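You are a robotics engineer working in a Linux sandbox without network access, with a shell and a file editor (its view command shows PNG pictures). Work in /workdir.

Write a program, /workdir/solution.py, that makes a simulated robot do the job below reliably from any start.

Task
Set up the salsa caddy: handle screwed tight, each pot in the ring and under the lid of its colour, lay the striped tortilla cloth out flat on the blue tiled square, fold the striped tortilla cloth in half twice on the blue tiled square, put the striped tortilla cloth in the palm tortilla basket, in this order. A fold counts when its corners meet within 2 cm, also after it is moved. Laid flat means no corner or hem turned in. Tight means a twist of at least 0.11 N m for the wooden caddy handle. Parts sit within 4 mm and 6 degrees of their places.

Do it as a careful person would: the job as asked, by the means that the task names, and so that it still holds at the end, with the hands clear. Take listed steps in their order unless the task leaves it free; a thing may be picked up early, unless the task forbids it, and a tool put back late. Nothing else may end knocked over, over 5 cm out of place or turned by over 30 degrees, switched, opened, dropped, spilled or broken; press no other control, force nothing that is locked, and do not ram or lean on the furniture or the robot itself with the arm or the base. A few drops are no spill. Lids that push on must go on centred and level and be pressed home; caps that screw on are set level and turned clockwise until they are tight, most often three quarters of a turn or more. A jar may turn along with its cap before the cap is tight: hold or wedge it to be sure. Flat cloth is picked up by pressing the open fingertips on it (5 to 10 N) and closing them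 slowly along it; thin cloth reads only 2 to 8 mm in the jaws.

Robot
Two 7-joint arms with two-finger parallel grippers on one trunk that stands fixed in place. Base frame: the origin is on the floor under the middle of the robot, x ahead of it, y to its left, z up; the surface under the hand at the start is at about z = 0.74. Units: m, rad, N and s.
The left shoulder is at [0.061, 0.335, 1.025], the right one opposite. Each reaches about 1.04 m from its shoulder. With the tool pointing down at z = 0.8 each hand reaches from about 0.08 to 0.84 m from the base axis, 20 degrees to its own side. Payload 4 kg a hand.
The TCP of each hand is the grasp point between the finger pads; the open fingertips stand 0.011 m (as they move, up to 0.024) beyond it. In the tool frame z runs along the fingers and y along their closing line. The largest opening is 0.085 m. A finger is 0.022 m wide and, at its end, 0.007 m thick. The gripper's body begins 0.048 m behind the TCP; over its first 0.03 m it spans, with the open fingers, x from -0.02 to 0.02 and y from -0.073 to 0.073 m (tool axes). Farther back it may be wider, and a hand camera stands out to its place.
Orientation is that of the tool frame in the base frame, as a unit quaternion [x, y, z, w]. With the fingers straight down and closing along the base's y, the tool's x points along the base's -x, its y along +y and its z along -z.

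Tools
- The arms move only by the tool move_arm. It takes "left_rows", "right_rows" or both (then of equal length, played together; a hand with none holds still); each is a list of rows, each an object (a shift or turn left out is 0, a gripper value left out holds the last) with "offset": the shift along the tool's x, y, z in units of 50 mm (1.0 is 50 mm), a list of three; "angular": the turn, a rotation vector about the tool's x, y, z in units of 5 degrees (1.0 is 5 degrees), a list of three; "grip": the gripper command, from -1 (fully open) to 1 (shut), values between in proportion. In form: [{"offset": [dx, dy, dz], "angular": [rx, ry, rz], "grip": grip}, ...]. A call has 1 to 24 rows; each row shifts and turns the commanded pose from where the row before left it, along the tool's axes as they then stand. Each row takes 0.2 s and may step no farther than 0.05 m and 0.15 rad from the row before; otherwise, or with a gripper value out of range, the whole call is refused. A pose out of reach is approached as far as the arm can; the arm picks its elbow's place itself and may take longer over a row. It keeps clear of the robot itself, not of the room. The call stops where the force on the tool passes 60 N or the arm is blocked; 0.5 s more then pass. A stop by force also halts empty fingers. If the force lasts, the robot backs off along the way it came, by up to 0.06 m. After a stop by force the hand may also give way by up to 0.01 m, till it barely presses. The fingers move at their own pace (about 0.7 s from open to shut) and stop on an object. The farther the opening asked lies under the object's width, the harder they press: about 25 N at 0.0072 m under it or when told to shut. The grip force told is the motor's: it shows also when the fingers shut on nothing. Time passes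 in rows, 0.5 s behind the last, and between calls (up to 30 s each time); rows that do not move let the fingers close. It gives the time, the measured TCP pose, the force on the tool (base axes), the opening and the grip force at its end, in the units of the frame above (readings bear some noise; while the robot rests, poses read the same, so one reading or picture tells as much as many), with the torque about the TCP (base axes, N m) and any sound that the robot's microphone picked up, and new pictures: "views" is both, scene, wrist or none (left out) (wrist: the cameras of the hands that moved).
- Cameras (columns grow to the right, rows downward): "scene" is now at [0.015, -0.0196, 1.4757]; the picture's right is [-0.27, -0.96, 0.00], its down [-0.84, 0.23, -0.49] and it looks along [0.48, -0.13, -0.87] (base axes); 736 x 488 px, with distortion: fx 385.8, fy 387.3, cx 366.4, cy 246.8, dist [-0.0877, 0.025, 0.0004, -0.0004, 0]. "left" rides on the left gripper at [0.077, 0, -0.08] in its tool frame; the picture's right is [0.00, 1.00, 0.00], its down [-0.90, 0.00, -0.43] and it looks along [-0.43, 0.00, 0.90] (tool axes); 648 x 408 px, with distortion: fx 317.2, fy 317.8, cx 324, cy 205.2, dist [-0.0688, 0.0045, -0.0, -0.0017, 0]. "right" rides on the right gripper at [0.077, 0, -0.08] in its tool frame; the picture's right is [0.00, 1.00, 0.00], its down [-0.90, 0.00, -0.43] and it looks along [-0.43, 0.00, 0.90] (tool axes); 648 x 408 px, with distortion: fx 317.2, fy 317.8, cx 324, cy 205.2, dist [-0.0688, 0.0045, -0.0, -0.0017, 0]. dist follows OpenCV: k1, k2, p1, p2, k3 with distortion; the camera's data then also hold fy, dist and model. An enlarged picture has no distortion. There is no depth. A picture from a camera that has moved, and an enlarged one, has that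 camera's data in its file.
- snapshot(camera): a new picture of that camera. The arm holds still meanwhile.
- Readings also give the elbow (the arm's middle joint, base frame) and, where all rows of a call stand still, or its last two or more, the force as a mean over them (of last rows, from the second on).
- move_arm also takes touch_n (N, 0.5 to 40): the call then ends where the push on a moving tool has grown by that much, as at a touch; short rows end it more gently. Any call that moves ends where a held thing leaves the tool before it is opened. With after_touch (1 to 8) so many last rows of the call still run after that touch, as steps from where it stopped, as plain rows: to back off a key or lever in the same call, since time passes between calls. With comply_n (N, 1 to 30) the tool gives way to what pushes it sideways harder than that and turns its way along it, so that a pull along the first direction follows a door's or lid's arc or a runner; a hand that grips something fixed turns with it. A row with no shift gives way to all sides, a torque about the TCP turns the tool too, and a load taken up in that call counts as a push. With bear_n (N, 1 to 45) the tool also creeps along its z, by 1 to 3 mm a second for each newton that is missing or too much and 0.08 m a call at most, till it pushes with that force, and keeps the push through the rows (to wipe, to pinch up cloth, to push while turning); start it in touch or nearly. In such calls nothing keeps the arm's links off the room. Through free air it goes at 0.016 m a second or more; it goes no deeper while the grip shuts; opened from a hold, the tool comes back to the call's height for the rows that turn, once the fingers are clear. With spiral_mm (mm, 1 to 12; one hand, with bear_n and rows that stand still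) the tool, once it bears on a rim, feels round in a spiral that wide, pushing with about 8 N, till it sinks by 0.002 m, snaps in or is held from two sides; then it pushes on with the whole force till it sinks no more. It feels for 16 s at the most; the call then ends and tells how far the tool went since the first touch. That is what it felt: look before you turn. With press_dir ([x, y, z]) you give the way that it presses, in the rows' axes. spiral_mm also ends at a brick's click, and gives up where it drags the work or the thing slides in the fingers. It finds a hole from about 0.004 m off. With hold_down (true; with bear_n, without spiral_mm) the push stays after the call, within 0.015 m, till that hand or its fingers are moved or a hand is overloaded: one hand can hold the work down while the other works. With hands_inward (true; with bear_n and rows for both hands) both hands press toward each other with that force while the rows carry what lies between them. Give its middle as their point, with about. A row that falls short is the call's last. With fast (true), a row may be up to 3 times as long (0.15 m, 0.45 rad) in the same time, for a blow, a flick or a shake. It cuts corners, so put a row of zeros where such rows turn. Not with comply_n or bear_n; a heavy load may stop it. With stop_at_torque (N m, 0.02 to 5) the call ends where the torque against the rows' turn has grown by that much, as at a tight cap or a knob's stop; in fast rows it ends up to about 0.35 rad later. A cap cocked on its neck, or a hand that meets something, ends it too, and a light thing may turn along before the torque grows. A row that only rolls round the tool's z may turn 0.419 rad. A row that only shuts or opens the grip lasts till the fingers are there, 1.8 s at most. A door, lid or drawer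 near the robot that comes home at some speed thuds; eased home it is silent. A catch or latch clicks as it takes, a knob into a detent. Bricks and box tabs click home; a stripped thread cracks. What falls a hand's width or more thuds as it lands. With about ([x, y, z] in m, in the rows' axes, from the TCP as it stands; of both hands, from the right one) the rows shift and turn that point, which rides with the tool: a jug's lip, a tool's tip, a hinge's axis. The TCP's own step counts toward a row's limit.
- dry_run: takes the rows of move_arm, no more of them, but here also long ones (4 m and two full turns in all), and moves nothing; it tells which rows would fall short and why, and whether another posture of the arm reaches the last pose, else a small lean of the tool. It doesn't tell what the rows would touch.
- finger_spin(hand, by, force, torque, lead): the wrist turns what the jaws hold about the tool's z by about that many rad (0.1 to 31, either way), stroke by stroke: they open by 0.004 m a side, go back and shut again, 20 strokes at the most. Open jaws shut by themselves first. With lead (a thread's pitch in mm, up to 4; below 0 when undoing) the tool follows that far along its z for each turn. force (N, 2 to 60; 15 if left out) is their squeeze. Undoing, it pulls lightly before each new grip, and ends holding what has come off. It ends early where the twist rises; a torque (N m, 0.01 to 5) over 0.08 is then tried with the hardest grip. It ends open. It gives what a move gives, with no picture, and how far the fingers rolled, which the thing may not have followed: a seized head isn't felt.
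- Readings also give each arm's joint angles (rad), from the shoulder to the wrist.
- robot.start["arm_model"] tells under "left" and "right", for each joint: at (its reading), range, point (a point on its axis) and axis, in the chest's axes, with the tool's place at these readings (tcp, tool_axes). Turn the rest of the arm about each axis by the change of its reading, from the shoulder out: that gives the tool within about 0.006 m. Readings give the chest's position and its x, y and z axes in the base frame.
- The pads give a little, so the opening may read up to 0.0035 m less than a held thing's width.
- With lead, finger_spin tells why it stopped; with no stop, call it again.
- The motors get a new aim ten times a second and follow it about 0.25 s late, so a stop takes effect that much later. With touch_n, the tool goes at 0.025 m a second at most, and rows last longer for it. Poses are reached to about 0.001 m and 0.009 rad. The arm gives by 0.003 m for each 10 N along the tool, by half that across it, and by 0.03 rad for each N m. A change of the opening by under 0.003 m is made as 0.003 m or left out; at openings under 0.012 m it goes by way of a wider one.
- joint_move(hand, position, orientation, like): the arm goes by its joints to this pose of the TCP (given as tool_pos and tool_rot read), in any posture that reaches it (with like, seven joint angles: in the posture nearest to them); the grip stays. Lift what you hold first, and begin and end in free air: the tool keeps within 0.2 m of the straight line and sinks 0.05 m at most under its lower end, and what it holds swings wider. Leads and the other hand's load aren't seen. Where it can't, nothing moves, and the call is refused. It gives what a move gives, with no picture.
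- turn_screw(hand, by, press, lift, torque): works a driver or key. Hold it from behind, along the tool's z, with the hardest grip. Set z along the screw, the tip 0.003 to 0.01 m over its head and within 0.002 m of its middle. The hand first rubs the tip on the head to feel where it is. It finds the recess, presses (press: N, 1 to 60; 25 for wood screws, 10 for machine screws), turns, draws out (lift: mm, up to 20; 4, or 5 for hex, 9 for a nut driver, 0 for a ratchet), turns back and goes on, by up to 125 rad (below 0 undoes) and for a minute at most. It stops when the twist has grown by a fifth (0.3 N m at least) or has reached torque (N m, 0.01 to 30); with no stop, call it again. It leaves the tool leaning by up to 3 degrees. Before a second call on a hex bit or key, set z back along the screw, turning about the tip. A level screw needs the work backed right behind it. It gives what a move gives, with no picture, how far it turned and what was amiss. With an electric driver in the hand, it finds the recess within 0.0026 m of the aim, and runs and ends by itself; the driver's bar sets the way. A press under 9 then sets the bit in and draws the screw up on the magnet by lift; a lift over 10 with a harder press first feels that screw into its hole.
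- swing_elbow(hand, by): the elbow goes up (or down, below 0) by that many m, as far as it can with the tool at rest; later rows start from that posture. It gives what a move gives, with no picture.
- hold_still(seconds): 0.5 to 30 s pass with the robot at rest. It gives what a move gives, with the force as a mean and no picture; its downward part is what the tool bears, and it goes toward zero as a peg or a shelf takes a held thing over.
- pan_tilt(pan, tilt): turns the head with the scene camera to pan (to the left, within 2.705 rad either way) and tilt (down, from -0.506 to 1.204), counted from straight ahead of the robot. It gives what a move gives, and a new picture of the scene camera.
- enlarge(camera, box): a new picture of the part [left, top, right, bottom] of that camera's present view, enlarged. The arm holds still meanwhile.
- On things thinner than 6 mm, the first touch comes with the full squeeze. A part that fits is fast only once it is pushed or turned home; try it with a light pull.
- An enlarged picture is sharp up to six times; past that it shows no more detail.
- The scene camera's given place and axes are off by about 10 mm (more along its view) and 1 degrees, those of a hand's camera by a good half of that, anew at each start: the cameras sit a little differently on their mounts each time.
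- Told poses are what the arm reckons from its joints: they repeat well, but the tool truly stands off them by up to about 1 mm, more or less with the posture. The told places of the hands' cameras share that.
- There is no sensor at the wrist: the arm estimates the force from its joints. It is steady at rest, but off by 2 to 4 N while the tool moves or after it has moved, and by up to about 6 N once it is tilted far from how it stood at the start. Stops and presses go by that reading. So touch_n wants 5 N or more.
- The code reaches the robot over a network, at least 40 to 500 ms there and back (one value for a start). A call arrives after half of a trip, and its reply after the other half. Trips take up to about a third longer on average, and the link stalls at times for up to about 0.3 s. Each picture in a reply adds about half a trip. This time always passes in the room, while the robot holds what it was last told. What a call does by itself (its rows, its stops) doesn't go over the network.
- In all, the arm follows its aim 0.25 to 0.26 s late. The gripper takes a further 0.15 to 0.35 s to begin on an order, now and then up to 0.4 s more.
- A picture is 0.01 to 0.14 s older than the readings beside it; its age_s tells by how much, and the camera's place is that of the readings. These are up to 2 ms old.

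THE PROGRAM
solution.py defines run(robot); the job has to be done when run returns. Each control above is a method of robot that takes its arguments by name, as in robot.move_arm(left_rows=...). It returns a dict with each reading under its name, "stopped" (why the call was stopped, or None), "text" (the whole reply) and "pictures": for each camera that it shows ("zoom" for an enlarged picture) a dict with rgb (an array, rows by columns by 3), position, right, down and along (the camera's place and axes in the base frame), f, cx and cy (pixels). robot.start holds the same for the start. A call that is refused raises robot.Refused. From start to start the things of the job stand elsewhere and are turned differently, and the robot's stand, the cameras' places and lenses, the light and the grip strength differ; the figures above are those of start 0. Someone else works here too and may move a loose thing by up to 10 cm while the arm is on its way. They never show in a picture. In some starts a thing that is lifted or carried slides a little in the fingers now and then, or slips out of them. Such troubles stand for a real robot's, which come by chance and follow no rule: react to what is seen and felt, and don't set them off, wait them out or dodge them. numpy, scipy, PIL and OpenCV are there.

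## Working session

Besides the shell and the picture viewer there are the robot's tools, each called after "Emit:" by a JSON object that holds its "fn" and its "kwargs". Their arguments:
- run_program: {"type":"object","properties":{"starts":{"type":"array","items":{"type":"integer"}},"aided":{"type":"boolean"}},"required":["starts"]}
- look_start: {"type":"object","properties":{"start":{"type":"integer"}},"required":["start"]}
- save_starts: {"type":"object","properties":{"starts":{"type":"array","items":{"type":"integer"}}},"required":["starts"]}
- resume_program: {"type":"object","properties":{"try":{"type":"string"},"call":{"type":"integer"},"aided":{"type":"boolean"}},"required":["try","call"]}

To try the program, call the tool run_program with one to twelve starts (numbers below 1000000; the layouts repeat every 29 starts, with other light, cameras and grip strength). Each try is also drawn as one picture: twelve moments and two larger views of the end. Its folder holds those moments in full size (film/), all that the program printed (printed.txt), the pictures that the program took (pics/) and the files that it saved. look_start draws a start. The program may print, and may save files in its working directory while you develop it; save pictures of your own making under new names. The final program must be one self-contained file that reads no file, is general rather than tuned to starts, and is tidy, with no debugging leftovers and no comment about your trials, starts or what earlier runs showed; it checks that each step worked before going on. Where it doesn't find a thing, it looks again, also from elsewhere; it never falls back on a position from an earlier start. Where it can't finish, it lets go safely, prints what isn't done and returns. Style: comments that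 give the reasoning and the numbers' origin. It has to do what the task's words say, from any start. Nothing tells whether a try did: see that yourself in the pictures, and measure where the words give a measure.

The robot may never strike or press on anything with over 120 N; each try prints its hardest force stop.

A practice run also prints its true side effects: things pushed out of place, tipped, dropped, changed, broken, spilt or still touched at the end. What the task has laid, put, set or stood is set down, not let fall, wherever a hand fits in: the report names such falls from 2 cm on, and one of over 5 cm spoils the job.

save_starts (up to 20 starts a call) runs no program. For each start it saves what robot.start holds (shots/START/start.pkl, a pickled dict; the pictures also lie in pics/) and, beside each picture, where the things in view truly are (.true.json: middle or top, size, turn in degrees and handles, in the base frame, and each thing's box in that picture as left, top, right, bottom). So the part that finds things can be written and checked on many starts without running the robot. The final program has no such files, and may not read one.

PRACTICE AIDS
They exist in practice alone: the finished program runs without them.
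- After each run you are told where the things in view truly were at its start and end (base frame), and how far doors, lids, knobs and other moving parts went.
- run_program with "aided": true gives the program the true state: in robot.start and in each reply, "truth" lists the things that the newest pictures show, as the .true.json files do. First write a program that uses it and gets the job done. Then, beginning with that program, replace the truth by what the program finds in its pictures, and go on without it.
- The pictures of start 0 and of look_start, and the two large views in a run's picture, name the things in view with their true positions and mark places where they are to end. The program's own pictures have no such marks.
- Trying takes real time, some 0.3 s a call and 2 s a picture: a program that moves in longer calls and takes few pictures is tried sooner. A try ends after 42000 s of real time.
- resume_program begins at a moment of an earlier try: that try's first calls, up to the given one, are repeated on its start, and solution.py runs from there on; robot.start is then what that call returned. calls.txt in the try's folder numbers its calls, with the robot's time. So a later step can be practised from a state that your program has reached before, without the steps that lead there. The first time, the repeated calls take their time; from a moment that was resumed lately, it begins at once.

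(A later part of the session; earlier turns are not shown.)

```bash
cd /workdir/dev && ls -la . src && wc -l src/*.py z1.py && cat z1.py
```

```text
.:
total 232
drwxr-xr-x 3 agent agent  4096 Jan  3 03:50 .
drwxr-xr-x 8 agent agent  4096 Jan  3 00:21 ..
-rw-r--r-- 1 agent agent   399 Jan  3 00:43 build.py
-rw-r--r-- 1 agent agent  1474 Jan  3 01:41 common.py
-rw-r--r-- 1 agent agent  2759 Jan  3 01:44 dbg.py
-rw-r--r-- 1 agent agent   454 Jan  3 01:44 ed.py
-rw-r--r-- 1 agent agent  1737 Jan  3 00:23 kin.py
-rw-r--r-- 1 agent agent   408 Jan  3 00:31 logs.py
-rw-r--r-- 1 agent agent  1181 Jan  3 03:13 looks.py
-rw-r--r-- 1 agent agent  1932 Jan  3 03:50 mock.py
-rw-r--r-- 1 agent agent   968 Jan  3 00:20 montage.py
-rw-r--r-- 1 agent agent   295 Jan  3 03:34 pm.py
-rw-r--r-- 1 agent agent   520 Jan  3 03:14 res.py
-rw-r--r-- 1 agent agent   949 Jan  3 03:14 resumed.py
-rw-r--r-- 1 agent agent 56042 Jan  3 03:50 sol.py
drwxr-xr-x 2 agent agent  4096 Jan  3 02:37 src
-rw-r--r-- 1 agent agent  1123 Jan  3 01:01 t_b.py
-rw-r--r-- 1 agent agent   342 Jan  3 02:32 t_c0.py
-rw-r--r-- 1 agent agent   662 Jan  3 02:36 t_c1.py
-rw-r--r-- 1 agent agent   816 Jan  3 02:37 t_c2.py
-rw-r--r-- 1 agent agent   999 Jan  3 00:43 t_cal.py
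-rw-r--r-- 1 agent agent  1450 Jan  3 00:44 t_cal2.py
-rw-r--r-- 1 agent agent   502 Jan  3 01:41 t_cal3.py
-rw-r--r-- 1 agent agent   460 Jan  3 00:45 t_col.py
-rw-r--r-- 1 agent agent   405 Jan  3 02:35 t_l2.py
-rw-r--r-- 1 agent agent   608 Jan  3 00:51 t_lay.py
-rw-r--r-- 1 agent agent  1689 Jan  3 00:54 t_prof.py
-rw-r--r-- 1 agent agent  1199 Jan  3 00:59 t_rim.py
-rw-r--r-- 1 agent agent   621 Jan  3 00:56 t_rim2.py
-rw-r--r-- 1 agent agent   250 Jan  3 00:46 t_v.py
-rw-r--r-- 1 agent agent   380 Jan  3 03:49 var.py
-rw-r--r-- 1 agent agent   125 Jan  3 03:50 vars.py
-rw-r--r-- 1 agent agent  1311 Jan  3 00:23 x1.py
-rw-r--r-- 1 agent agent  1821 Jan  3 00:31 x2.py
-rw-r--r-- 1 agent agent  1140 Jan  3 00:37 x3.py
-rw-r--r-- 1 agent agent  4934 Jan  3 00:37 xlib.py
-rw-r--r-- 1 agent agent  2367 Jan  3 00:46 y1.py
-rw-r--r-- 1 agent agent  1044 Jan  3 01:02 y2.py
-rw-r--r-- 1 agent agent   578 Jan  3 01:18 y3.py
-rw-r--r-- 1 agent agent 11159 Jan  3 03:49 z1.py
-rw-r--r-- 1 agent agent  1574 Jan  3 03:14 z2.py
-rw-r--r-- 1 agent agent  1409 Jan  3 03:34 z3.py

src:
total 76
drwxr-xr-x 2 agent agent  4096 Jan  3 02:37 .
drwxr-xr-x 3 agent agent  4096 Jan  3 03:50 ..
-rw-r--r-- 1 agent agent  4460 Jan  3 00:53 00_head.py
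-rw-r--r-- 1 agent agent  7505 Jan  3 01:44 10_camera.py
-rw-r--r-- 1 agent agent 10408 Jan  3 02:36 20_motion.py
-rw-r--r-- 1 agent agent 12029 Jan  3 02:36 30_parts.py
-rw-r--r-- 1 agent agent 16654 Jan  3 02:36 40_caddy.py
-rw-r--r-- 1 agent agent  3675 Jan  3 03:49 50_sheet.py
-rw-r--r-- 1 agent agent  1311 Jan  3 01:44 90_main.py
  141 src/00_head.py
  147 src/10_camera.py
  209 src/20_motion.py
  224 src/30_parts.py
  294 src/40_caddy.py
   68 src/50_sheet.py
   32 src/90_main.py
  157 z1.py
 1272 total
HAND_SHAPE = np.array([(0,0.02,0.005,0.014),(0,-0.02,0.005,0.014),(0,0.035,-0.025,0.018),(0,-0.035,-0.025,0.018),(0,0.045,-0.06,0.025),(0,-0.045,-0.06,0.025),(0.077,0,-0.095,0.035),(0,0,-0.13,0.045),(0,0,-0.22,0.06),(0,0,-0.31,0.07)])
def balls(pose): return np.c_[pose[0]+HAND_SHAPE[:,:3]@pose[1].T,HAND_SHAPE[:,3]]
def gap(a,b): return np.min(np.linalg.norm(a[:,None,:3]-b[:,:3],axis=-1)-a[:,None,3]-b[:,3])
def perp(v): return np.array([-v[1],v[0]])
def own(): return np.array(TRUTH['striped tortilla cloth']['own_corners'])
class Cloth:
    def __init__(self,rig,square,var):
        self.rig,self.square,self.var=rig,square,var
        self.W=0.04; self.k=0
        log('NOTE var',var)
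        b=TRUTH['palm tortilla basket']; f=Frame(b['centre'],np.radians(b['yaw'])); ring=OUTWARD/np.abs(OUTWARD).max(1,keepdims=True)*0.1
        self.obst=np.c_[above(f.world(ring),0.03),np.full(60,0.012)]
    def look(self,tag=''):
        rig=self.rig
        rig.move(Leg({h:reaching(h,above(rig.pos(h),max(0.2,rig.pos(h)[2]-TABLE)),*yaw_and_lean(rig.rot(h))) for h in HANDS}),
                 Leg({h:reaching(h,above((0.46,self.square.centre[1]*.6+0.36*SIDE[h]),0.31),np.pi) for h in HANDS}))
        for h in HANDS: rig.unwind(h)
        v=rig.zoom(self.square.world((0.02,0.02)),0.29)
        s=Sheet(v,Chart(self.square,(-.21,.28),(-.25,.33),.0015))
        t=TRUTH['striped tortilla cloth']; self.k+=1
        keep(f'look{self.k:02d}',(tag,v.picture,t))
        log('NOTE look',self.k,tag,'area %.2f'%(s.area/.09),t['lies_open'],t['top_z'],(np.c_[self.square.local(own()),own()[:,2]-TABLE]*1000).round().astype(int).tolist())
        return s
    def peek(self,tag):
        p=np.mean([self.rig.pos(h) for h in HANDS if self.rig.opening(h)<0.02] or [above(self.square.centre,.1)],axis=0); cam=np.array(self.rig.head['position'])
        p[2]=max(TABLE,p[2]-0.15); q=cam+(p-cam)*(cam[2]-TABLE)/(cam[2]-p[2])
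        v=self.rig.zoom(q[:2],0.3); self.k+=1; keep(f'look{self.k:02d}',('*'+tag,v.picture,TRUTH['striped tortilla cloth']))
        log('NOTE peek',self.k,tag,[self.rig.opening(h) for h in HANDS],(np.c_[self.square.local(own()),own()[:,2]-TABLE]*1000).round().astype(int).tolist())
    def poses(self,grips,z): return {h:within_reach(h,above(xy,z),rot,(0,0,fingertips(self.W)),level_jaws=True) for h,(xy,rot) in grips.items()}
    def room(self,grips):
        B=[balls(p) for p in self.poses(grips,0).values()]
        return min([gap(b,self.obst) for b in B]+[gap(*B)]*(len(B)>1) if len(B)>1 else [gap(B[0],self.obst)])
    def pinch(self,grips):
        rig=self.rig; W=self.W; H=dict.fromkeys(grips)
        rig.move(Leg(self.poses(grips,0.15),opening=W),Leg(self.poses(grips,0.008),0.15))
        rig.move(Leg(H,rows=3),bear_n=5)
        try: rig.move(Leg(H,opening=(W,0),rows=12),Leg(H,rows=2),bear_n=5)
        except Trouble as e: log('NOTE',e); rig.move(Leg(H,opening=0,rows=3))
        log('NOTE pinch',[(h,rig.opening(h)) for h in grips])
        if min(rig.opening(h) for h in grips)<0.0012:
            self.press_open(grips); raise Trouble('missed')
    def tips_at(self,h,xy,z,yaw,lean=(0,0,0)): return within_reach(h,above(xy,z),pointing_down(yaw,lean),(0,0,0.024),level_jaws=z<0.02)
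    def let_go(self,hands):
        rig=self.rig
        rig.move(Leg(dict.fromkeys(hands),opening=(0.005,self.W),rows=3),Leg(dict.fromkeys(hands),rows=2),Leg({h:within_reach(h,*rig.shifted(h,0.06*UP)) for h in hands},0.1))
    def press_open(self,hands,W=0.042):
        H=dict.fromkeys(hands); rig=self.rig
        try:
            rig.move(Leg(H,rows=3),bear_n=4); rig.move(Leg(H,opening=(0.004,W),rows=6),Leg(H,rows=2),bear_n=4)
        except Trouble as e: log('NOTE',e)
        rig.move(Leg({h:within_reach(h,*rig.shifted(h,0.05*UP)) for h in hands},0.1,opening=W))
    def best_yaw(self,h,xy,yaw):
        return min((yaw,yaw+np.pi),key=lambda y:abs(wrist_turn(h,xy,y)))
    def trail(self,xy,yaw,end=(0.17,0.15)):
        h='left'; sq=self.square; rig=self.rig; yaw=self.best_yaw(h,xy,yaw)
        self.pinch({h:(xy,pointing_down(yaw))})
        a,b=sq.world((-0.18,-0.1)),sq.world(end); y2=self.best_yaw(h,sq.centre,heading(b-a)+np.pi/2)
        rig.move(Leg({h:self.tips_at(h,xy,0.3,yaw)},0.18),Leg({h:self.tips_at(h,(xy+a)/2,0.41,y2)},0.18),Leg({h:self.tips_at(h,a,0.41,y2)},0.12))
        rig.move(*(Leg({h:self.tips_at(h,a+(b-a)*s,0.41-0.405*s,y2)},0.15) for s in np.linspace(0,1,6)[1:]))
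        self.let_go([h]); return b
    def plan(self,tips,style):
        T=dict(zip(HANDS,sorted(tips,key=lambda t:-t.point[1]))); d=dist(*(t.point for t in tips)); P={}
        for h,o in (HANDS,HANDS[::-1]):
            t=T[h]; to=unit(T[o].point-t.point)
            if style is None:
                P[h]=(self.sheet.hold(t,perp(to)),heading(to),0,np.append(-perp(to)*np.interp(d,[.08,.24],[.35,0]),0))
            else:
                e=max(t.edges,key=lambda e:e@to); n=perp(e)*np.sign(perp(e)@t.inward)
                c={'perp':n,'along':e,'cross':unit(e-n),'bis':unit(e+n)}[style]
                P[h]=(self.sheet.hold(t,c),heading(perp(c)),heading(perp(c))-heading(e),np.zeros(3))
        best=None
        for flips in itertools.product((0,np.pi),repeat=2):
            Y={h:P[h][1]+f for h,f in zip(HANDS,flips)}; E={h:-SIDE[h]*np.pi/2+f+P[h][2] for h,f in zip(HANDS,flips)}
            G={h:(P[h][0],pointing_down(Y[h],P[h][3])) for h in HANDS}
            turn=max(max(abs(wrist_turn(h,P[h][0],Y[h])),abs(wrist_turn(h,P[h][0],Y[h])+wrap(E[h]-Y[h]))) for h in HANDS)
            m=min(self.room(G),0.04)-0.1*max(turn-2.6,0)-0.001*turn
            if best is None or m>best[0]: best=(m,G,E)
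        return best
    def spread(self,tips,style=None,flip=False,back=False,way=None):
        rig=self.rig; sq=self.square; m,G,E=self.plan(tips,style); d=dist(G['left'][0],G['right'][0])
        body=np.sign(perp(G['right'][0]-G['left'][0])@(self.sheet.centre-G['left'][0]))   # +1: body on far side
        way=way or (body if flip else -body); log('NOTE spread d %.3f body %d way %d merit %.3f'%(d,body,way,m),style,flip,back)
        self.pinch(G)
        def at(x,z,span): return {h:self.tips_at(h,sq.world((x,max(0,span/2-0.14)+SIDE[h]*span/2)),z,E[h],(-SIDE[h]*np.interp(span,[.06,.2],[.35,0]),0,0)) for h in HANDS}
        rig.move(Leg(self.poses(G,0.15),0.15),Leg(at(0,0.33,d-0.01*(d>0.2)),0.15))
        hit=rig.move(Leg(at(0,0.33,max(d,0.2)),0.025),Leg(at(0,0.33,0.4),0.025),touch_n=4)
        span=dist(*(rig.pos(h)+0.024*rig.rot(h)[:,2] for h in HANDS)); log('NOTE stretched',hit,round(span,3),[rig.opening(h) for h in HANDS]); span-=0.012*hit
        rig.move(Leg(at(0,0.33,span)),Leg(at(-0.22*way,0.31,span),0.12),Leg(dict.fromkeys(HANDS),rows=3))
        if style: self.peek('taut')
        path=[(-0.19,0.3),(-0.1,0.24),(0,0.14),(0.08,0.06)]+([(0.145,0.035),(0.135,0.012),(0.12,0.005)] if back else [(0.125,0.015),(0.13,0.005)])
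        rig.move(*(Leg(at(way*x,z,span),0.13 if z>0.03 else 0.06) for x,z in path))
        self.press_open(HANDS)
        return sq.world((way*.135,0))
    def flatten(self):
        c=np.array(TRUTH['striped tortilla cloth']['centre'])[:2]-[0.04,0]
        lead=self.trail(c,np.pi,(0.12,0.09)); hung=0; flat=0; tag=''; last=None
        for _ in range(11):
          s=self.sheet=self.look(tag); C=own()[:,:2]; tips=s.tips(); tag=''
          try:
            true={}
            for i,c in enumerate(C):
                t=min(tips,key=lambda t:dist(t.point,c))
                if dist(t.point,c)<0.02 and sum(dist(t.point,o)<0.035 for o in C)==1: true[i]=t
            pairs=[(true[i],true[j]) for i,j in ADJ if i in true and j in true and dist(true[i].point,true[j].point)>0.1]
            pairs=[p for p in pairs if self.plan(p,None)[0]>0.008]
            if s.area>0.7*.09:
                flat+=1
                if flat>3 or TRUTH['striped tortilla cloth']['lies_open']>=0.97: return s
                w=-np.sign(lead[0]-s.centre[0]); V=VARS[self.var]
                lead=self.spread([s.farthest(np.array([w,y])) for y in (1,-1)],*V); tag='v%d'%self.var
                continue
            if pairs and last!='pair':
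                last='pair'; lead=self.spread(max(pairs,key=lambda p:dist((p[0].point+p[1].point)/2,lead))); hung=0; tag='pair'
                continue
            last=None
            tail=s.farthest(unit(s.centre-lead)); head=s.farthest(unit(lead-s.centre))
            if hung and dist(tail.point,head.point)>0.3:
                i=np.argmax(s.edge@unit(s.centre-lead)); ax=unit(tail.point-head.point)
                j=max((i+50,i-50),key=lambda j:abs(perp(ax)@(s.edge[j%len(s.edge)]-tail.point)))
                t=s.tip_at(j); t.inward=unit(s.centre-t.point)
                if self.plan((head,t),None)[0]>0.008:
                    lead=self.spread((head,t),way=1); hung=0; tag='diag'; continue
            for t in [tail]+sorted(tips,key=lambda t:-dist(t.point,lead)):
                p=s.hold(t,t.inward); y=self.best_yaw('left',p,heading(perp(t.inward)))
                if self.room({'left':(p,pointing_down(y))})>0.008: break
            lead=self.trail(p,y); hung+=1; tag='trail'
          except Trouble as e:
            log('NOTE trouble',e); tag='fail'; rig=self.rig; H=[h for h in HANDS if 0.001<rig.opening(h)<0.02]
            if len(H)==1:
                o=HANDS[1-HANDS.index(H[0])]; rig.go(o,reaching(o,above((0.46,0.38*SIDE[o]),0.31),np.pi),opening=.04)
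                rig.move(*(Leg({H[0]:self.tips_at(H[0],self.square.world((x,0)),z,np.pi)},0.15) for x,z in ((-.17,.4),(.16,.01)))); lead=self.square.world((.16,0))
            self.let_go(HANDS)
        raise Trouble('not flat')
    def fold(self,src,dst,tag):
        """src,dst: two corners each"""
        B=0.032; rig=self.rig; n=unit(dst[0]-src[0]+dst[1]-src[1]); L=dist(np.mean(src,0),np.mean(dst,0))-2*B
        e={'left':unit(src[1]-src[0]),'right':unit(src[0]-src[1])}; close=dist(*src)<0.2
        lean={h:np.append(-perp(e[h])*0.25*close,0) for h in HANDS}
        a={h:p+0.014*e[h]+B*n for h,p in zip(HANDS,src)}; b={h:p+0.014*e[h]-0.06*n for h,p in zip(HANDS,dst)}
        self.pinch({h:(a[h],pointing_down(heading(e[h]),lean[h])) for h in HANDS}); self.peek(tag+' start')
        def at(s):
            z=0.006+ (0.38*L)*np.sin(np.pi*s)**0.8 if 0<s<1 else 0.012
            return {h:self.tips_at(h,a[h]+(b[h]-a[h])*s,z,heading(e[h]),lean[h]) for h in HANDS}
        rig.move(*(Leg(at(s),0.1) for s in np.linspace(0,1,11)[1:])); self.peek(tag+' end'); rig.snap('left')
        self.let_go(HANDS)
ADJ=[(0,1),(1,2),(2,3),(3,0)]
VARS=[('perp',False,True),('perp',True,False),('along',False,False),('cross',False,False),('bis',False,True),('along',False,True)]
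def run(robot):
    rig=Rig(robot)
    try:
        square=persist(find_workplace,rig); keep('cal',(square.centre,square.yaw,rig.mounts,TRUTH))
        c=Cloth(rig,square,VAR.get(round(robot.start['pictures']['scene']['f'],1),0))
        s=c.flatten()
        K=lambda s,x,y:s.farthest(np.array([x,y])).point
        c.fold([K(s,1,1),K(s,1,-1)],[K(s,-1,1),K(s,-1,-1)],'f1'); s=c.look('f1')
        c.fold([K(s,1,-1),K(s,-1,-1)],[K(s,1,1),K(s,-1,1)],'f2'); s=c.look('f2')
    except Exception: log(_tb.format_exc())
```

```bash
cd /workdir/dev && cat src/00_head.py src/20_motion.py
```

```text
"""Set up the salsa caddy, then spread, fold and put away the tortilla cloth."""
import functools
import itertools

import cv2
import numpy as np
from scipy import ndimage
from scipy.optimize import least_squares
from scipy.spatial.transform import Rotation

cv2.setNumThreads(1)

TABLE = 0.74                # height of the work top, from the task
UP = np.array([0.0, 0.0, 1.0])
HANDS = ("left", "right")
SIDE = {"left": 1, "right": -1}


class Trouble(Exception):
    """A step did not work; the message says what was seen or felt."""


# ---------------------------------------------------------------- geometry

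def unit(v):
    v = np.asarray(v, float)
    return v / np.maximum(np.linalg.norm(v, axis=-1, keepdims=True), 1e-12)


def dist(a, b):
    """Distance in the plane of the table."""
    return float(np.hypot(a[0] - b[0], a[1] - b[1]))


def heading(v):
    return float(np.arctan2(v[1], v[0]))


def toward(angle):
    return np.array([np.cos(angle), np.sin(angle)])


def wrap(angle, period=2 * np.pi):
    return (angle + period / 2) % period - period / 2


def above(xy, height):
    """The point that stands `height` over the table at xy."""
    xy = np.asarray(xy, float)[..., :2]
    return np.concatenate([xy, np.full(xy.shape[:-1] + (1,), TABLE + height)], axis=-1)


def turned(rotvec):
    return Rotation.from_rotvec(rotvec).as_matrix()


def rotvec_of(matrix):
    return Rotation.from_matrix(matrix).as_rotvec()


def swing(a, b):
    """Rotation vector of the shortest turn that takes direction a to b."""
    axis = np.cross(a, b)
    return unit(axis) * np.arctan2(np.linalg.norm(axis), np.dot(a, b))


class Frame:
    """A place and a turn on the table."""

    def __init__(self, centre, yaw=0.0):
        self.centre, self.yaw = np.array(centre[:2], float), float(yaw)
        self.axes = np.array([toward(yaw), toward(yaw + np.pi / 2)])

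    def world(self, local):
        return self.centre + np.asarray(local, float) @ self.axes

    def local(self, point):
        return (np.asarray(point, float)[..., :2] - self.centre) @ self.axes.T


class Chart:
    """A map of a part of the table: rows run along the frame's x, columns along its y."""

    def __init__(self, frame, x_range, y_range, cell):
        self.frame, self.cell = frame, cell
        self.origin = np.array([x_range[0], y_range[0]])
        grid = np.meshgrid(np.arange(*x_range, cell), np.arange(*y_range, cell), indexing="ij")
        self.xy = frame.world(np.stack(grid, axis=-1)).astype(np.float32)

    def point(self, row_col):
        return self.frame.world(self.origin + np.asarray(row_col, float) * self.cell)

    def index(self, point):
        return (self.frame.local(point) - self.origin) / self.cell

    def read(self, layer, points):
        """Values of a layer of this chart at points of the table; 0 outside it."""
        where = np.moveaxis(self.index(points), -1, 0)
        return ndimage.map_coordinates(layer.astype(np.float32, copy=False), where, order=1)


def disc(radius):
    return cv2.getStructuringElement(cv2.MORPH_ELLIPSE, (2 * radius + 1, 2 * radius + 1))


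def opened(mask, radius):
    return cv2.morphologyEx(mask.astype(np.uint8), cv2.MORPH_OPEN, disc(radius)) > 0


def closed(mask, radius):
    return cv2.morphologyEx(mask.astype(np.uint8), cv2.MORPH_CLOSE, disc(radius)) > 0


def grown(mask, radius):
    return cv2.dilate(mask.astype(np.uint8), disc(radius)) > 0


def main_blob(mask, weight=None):
    """The connected part of a mask that holds the most weight (the most cells, if none)."""
    labels, count = ndimage.label(mask)
    if count == 0:
        return mask
    sums = ndimage.sum(mask if weight is None else weight, labels, np.arange(1, count + 1))
    return labels == 1 + np.argmax(sums)


def outline(mask):
    """(row, column) points round the largest blob of a mask."""
    contours, _ = cv2.findContours(mask.astype(np.uint8), cv2.RETR_EXTERNAL, cv2.CHAIN_APPROX_NONE)
    return max(contours, key=cv2.contourArea)[:, 0, ::-1]


def bounding_box(points, near_yaw=0.0):
    """Smallest rectangle round points: its frame (within 45 degrees of near_yaw) and its sides."""
    _, _, angle = cv2.minAreaRect(np.asarray(points * 1000, np.float32))
    frame = Frame((0, 0), near_yaw + wrap(np.radians(angle) - near_yaw, np.pi / 2))
    local = frame.local(points)
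    low, high = local.min(axis=0), local.max(axis=0)
    return Frame(frame.world((low + high) / 2), frame.yaw), high - low


# ---------------------------------------------------------------- arms

OPEN = 0.085                # largest opening of a gripper
ROW_TIME = 0.2
CAMERA_AT = np.array([0.077, 0.0, -0.08])       # a hand's camera, in its tool frame
SHOULDER = {hand: np.array([0.06, 0.33 * SIDE[hand], 1.025]) for hand in HANDS}
WRIST_BACK = 0.31           # from the TCP back to the wrist's bend (arm_model)
WRIST_RANGE = (0.26, 0.725)     # from the shoulder: the elbow's ends give 0.243 and 0.735


def pointing_down(yaw, lean=(0, 0, 0)):
    """Tool orientation with the fingers down and closing across the direction `yaw`. The camera
    stands on the side opposite to `yaw` and looks that way. `lean` is a further rotation vector."""
    return turned(lean) @ turned(yaw * UP) @ np.diag([-1.0, 1.0, -1.0])


def fingertips(opening):
    """How far the fingertips stand beyond the TCP: they swing on 57 mm links, from 0.024 m shut
    to 0.011 m open."""
    return 0.024 - 0.057 + np.sqrt(0.057 ** 2 - ((opening - 0.012) / 2) ** 2)


def yaw_and_lean(rot):
    lean = swing(-UP, rot[:, 2])
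    return heading(-(turned(-lean) @ rot)[:, 0]), lean


def wrist_turn(hand, pos, yaw):
    """About how far from the middle of its range (+-3.05) the last joint stands at this yaw."""
    return wrap(yaw - np.pi - heading(np.asarray(pos)[:2] - SHOULDER[hand][:2]))


def within_reach(hand, place, rot, carried=(0, 0, 0), level_jaws=False):
    """The pose that has the tool's point `carried` at `place`, leaning from `rot` only as far as
    the arm's reach demands. With level_jaws it leans about the closing line, so that both
    fingertips stay at one height."""
    axis = rot[:, 1] if level_jaws else unit(np.cross(place - SHOULDER[hand], UP))
    angles = np.arange(-90, 91) * 0.01
    rots = turned(angles[:, None] * axis) @ rot
    reach = np.linalg.norm(place - rots @ np.add(carried, (0, 0, WRIST_BACK)) - SHOULDER[hand], axis=1)
    best = rots[np.argmin(1000 * np.abs(reach - np.clip(reach, *WRIST_RANGE)) + np.abs(angles))]
    return place - best @ carried, best


def reaching(hand, pos, yaw, lean=(0, 0, 0)):
    return within_reach(hand, pos, pointing_down(yaw, lean))


def looking(hand, eye, yaw=np.pi, lean=(0, 0, 0)):
    """The pose that puts the hand's camera at `eye`. Tipped by 0.25 rad, the part of its picture
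    that the fingers leave free is centred on what lies straight below; `lean` turns it from there."""
    return within_reach(hand, eye, pointing_down(yaw, lean) @ turned([0, 0.25, 0]), CAMERA_AT)


class Leg:
    """One straight stretch of a move. poses: {hand: (position, orientation) or None to stay};
    opening: of those hands' jaws, set at once, or (from, to) to go there evenly."""

    def __init__(self, poses, speed=0.22, opening=None, rows=1):
        self.poses, self.speed, self.opening, self.rows = poses, speed, opening, rows


class Rig:
    """The robot's controls, in terms of poses in the base frame."""

    def __init__(self, robot):
        self.robot, self.state = robot, robot.start
        self.mounts = {camera: np.zeros(6) for camera in ("scene",) + HANDS}
        self.head = robot.start["pictures"].get("scene")

    def call(self, control, **arguments):
        try:
            reply = getattr(self.robot, control)(**arguments)
        except self.robot.Refused as refusal:
            raise Trouble(f"{control} was refused: {refusal}") from None
        if "left_tool_pos" in reply:
            self.state = reply
        return reply

    def pos(self, hand):
        return np.array(self.state[f"{hand}_tool_pos"])

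    def rot(self, hand):
        return Rotation.from_quat(self.state[f"{hand}_tool_rot"]).as_matrix()

    def opening(self, hand):
        return self.state[f"{hand}_opening"]

    def force(self, hand):
        return np.array(self.state.get(f"{hand}_mean force", self.state[f"{hand}_ft_force"]))

    def shifted(self, hand, shift):
        return self.pos(hand) + shift, self.rot(hand)

    def raised(self, hand, height):
        """The present pose, moved up to `height` over the table if it is lower."""
        return self.shifted(hand, UP * max(0.0, TABLE + height - self.pos(hand)[2]))

    def rows(self, legs):
        """The rows of move_arm for these legs. Position, yaw and lean change evenly, and the yaw
        goes the way round that stays within the last joint's range."""
        hands = [hand for hand in HANDS if any(hand in leg.poses for leg in legs)]
        rows, now = {hand: [] for hand in hands}, {}
        for hand in hands:
            pos, (yaw, lean) = self.pos(hand), yaw_and_lean(self.rot(hand))
            by_joint = np.pi + heading(pos - SHOULDER[hand]) - SIDE[hand] * self.state[f"{hand}_joint angles"][6]
            now[hand] = np.concatenate([pos, [by_joint + wrap(yaw - by_joint)], lean])
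        for leg in legs:
            goal, count = dict(now), leg.rows
            for hand, pose in leg.poses.items():
                if pose is None:
                    continue
                yaw, lean = yaw_and_lean(pose[1])
                middle = np.pi + heading(pose[0] - SHOULDER[hand])
                yaw = now[hand][3] + wrap(yaw - now[hand][3])
                if abs(yaw - middle) > np.pi and abs(yaw - now[hand][3]) > 0.3:
                    yaw = middle + wrap(yaw - middle)
                goal[hand] = np.concatenate([pose[0], [yaw], lean])
                change = goal[hand] - now[hand]
                count = max(count, np.linalg.norm(change[:3]) / (leg.speed * ROW_TIME),
                            np.linalg.norm(change[3:]) / 0.13)      # a row may turn 0.15 rad
            count = int(np.ceil(count))
            for hand in hands:
                steps = np.linspace(now[hand], goal[hand], count + 1)
                for number, (a, b) in enumerate(zip(steps, steps[1:]), 1):
                    rot = pointing_down(a[3], a[4:])
                    row = {"offset": (rot.T @ (b[:3] - a[:3]) / 0.05).tolist(),
                           "angular": (rotvec_of(rot.T @ pointing_down(b[3], b[4:])) / np.radians(5)).tolist()}
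                    if leg.opening is not None and hand in leg.poses:
                        first, last = np.broadcast_to(leg.opening, 2)
                        width = first + (last - first) * number / count
                        row["grip"] = float(np.clip(1 - 2 * width / OPEN, -1, 1))
                    rows[hand].append(row)
            now = goal
        return rows

    def move(self, *legs, **options):
        """Run the legs. Returns whether a stop that was asked for (touch_n, stop_at_torque)
        ended them; any other stop, or a pose out of reach, raises Trouble."""
        rows = self.rows(legs)
        for first in range(0, len(next(iter(rows.values()))), 24):
            reply = self.call("move_arm", **{f"{hand}_rows": part[first:first + 24] for hand, part in rows.items()},
                              **options)
            if reply["stopped"] and "asked" in reply["stopped"]:
                return True
            if reply["stopped"]:
                raise Trouble(reply["stopped"])
            if "out of reach" in reply["text"]:
                raise Trouble("a pose was out of reach")
        return False

    def go(self, hand, pose=None, speed=0.22, opening=None, rows=1, **options):
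        return self.move(Leg({hand: pose}, speed, opening, rows), **options)

    def can_move(self, *legs):
        """Whether the arms can follow these legs (at most 24 rows are asked about, spread evenly)."""
        merged = {}
        for hand, rows in self.rows(legs).items():
            merged[f"{hand}_rows"] = []
            for group in np.array_split(np.arange(len(rows)), min(24, len(rows))):
                shift, rot = np.zeros(3), np.eye(3)
                for number in group:
                    shift = shift + rot @ rows[number]["offset"]
                    rot = rot @ turned(np.radians(5) * np.array(rows[number]["angular"]))
                merged[f"{hand}_rows"].append({"offset": shift.tolist(),
                                               "angular": (rotvec_of(rot) / np.radians(5)).tolist()})
        return "would fall short" not in self.call("dry_run", **merged)["text"]

    def home(self, hand):
        """High up beside the work, the elbow straight up, the last joint in mid-range."""
        if self.pos(hand)[2] < TABLE + 0.22:
            self.go(hand, reaching(hand, above(self.pos(hand), 0.24), *yaw_and_lean(self.rot(hand))))
        self.call("joint_move", hand=hand, position=[0.46, 0.40 * SIDE[hand], TABLE + 0.31],
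                  orientation=Rotation.from_matrix(pointing_down(np.pi)).as_quat().tolist(),
                  like=[-0.17, 0.27, 0.0, 1.55, 0.0, 1.3, 0.17])

    def unwind(self, hand):
        """Work close to the shoulder winds the first joints up toward their ends; undo that."""
        angles = self.state[f"{hand}_joint angles"]
        if abs(angles[0]) > 1.5 or abs(angles[2]) > 0.7:
            self.home(hand)

    def snap(self, camera):
        return View(self.call("snapshot", camera=camera)["pictures"][camera], camera, self.mounts[camera])

    def look(self, poses):
        """Take the open hands to these poses; returns their cameras' views."""
        self.move(Leg(poses, opening=OPEN))
        return [self.snap(hand) for hand in poses]

    def look_from(self, hand, xy, height, yaw=np.pi, lean=(0, 0, 0)):
        return self.look({hand: looking(hand, above(xy, height), yaw, lean)})[0]

    def turn_head(self, xy):
        """Aim the scene camera, which stands 0.74 m over the table, at a point on it."""
        tilt = min(np.arctan2(0.74, np.hypot(*xy[:2])), 1.2)
        self.head = self.call("pan_tilt", pan=heading(xy), tilt=float(tilt))["pictures"]["scene"]
        return View(self.head, "scene", self.mounts["scene"])

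    def zoom(self, xy, radius):
        """The scene camera's enlarged view of the table within `radius` of xy."""
        ring = above(xy[:2] + radius * toward(np.arange(8) * np.pi / 4).T, 0.02)
        pixels = View(self.head, "scene", self.mounts["scene"]).project(ring)
        size = np.array(self.head["rgb"].shape[1::-1])
        low, high = np.clip(pixels.min(axis=0), 0, size - 60), np.clip(pixels.max(axis=0), 60, size)
        box = [int(value) for value in (*low, *high)]
        return View(self.call("enlarge", camera="scene", box=box)["pictures"]["zoom"], "scene", self.mounts["scene"])
```

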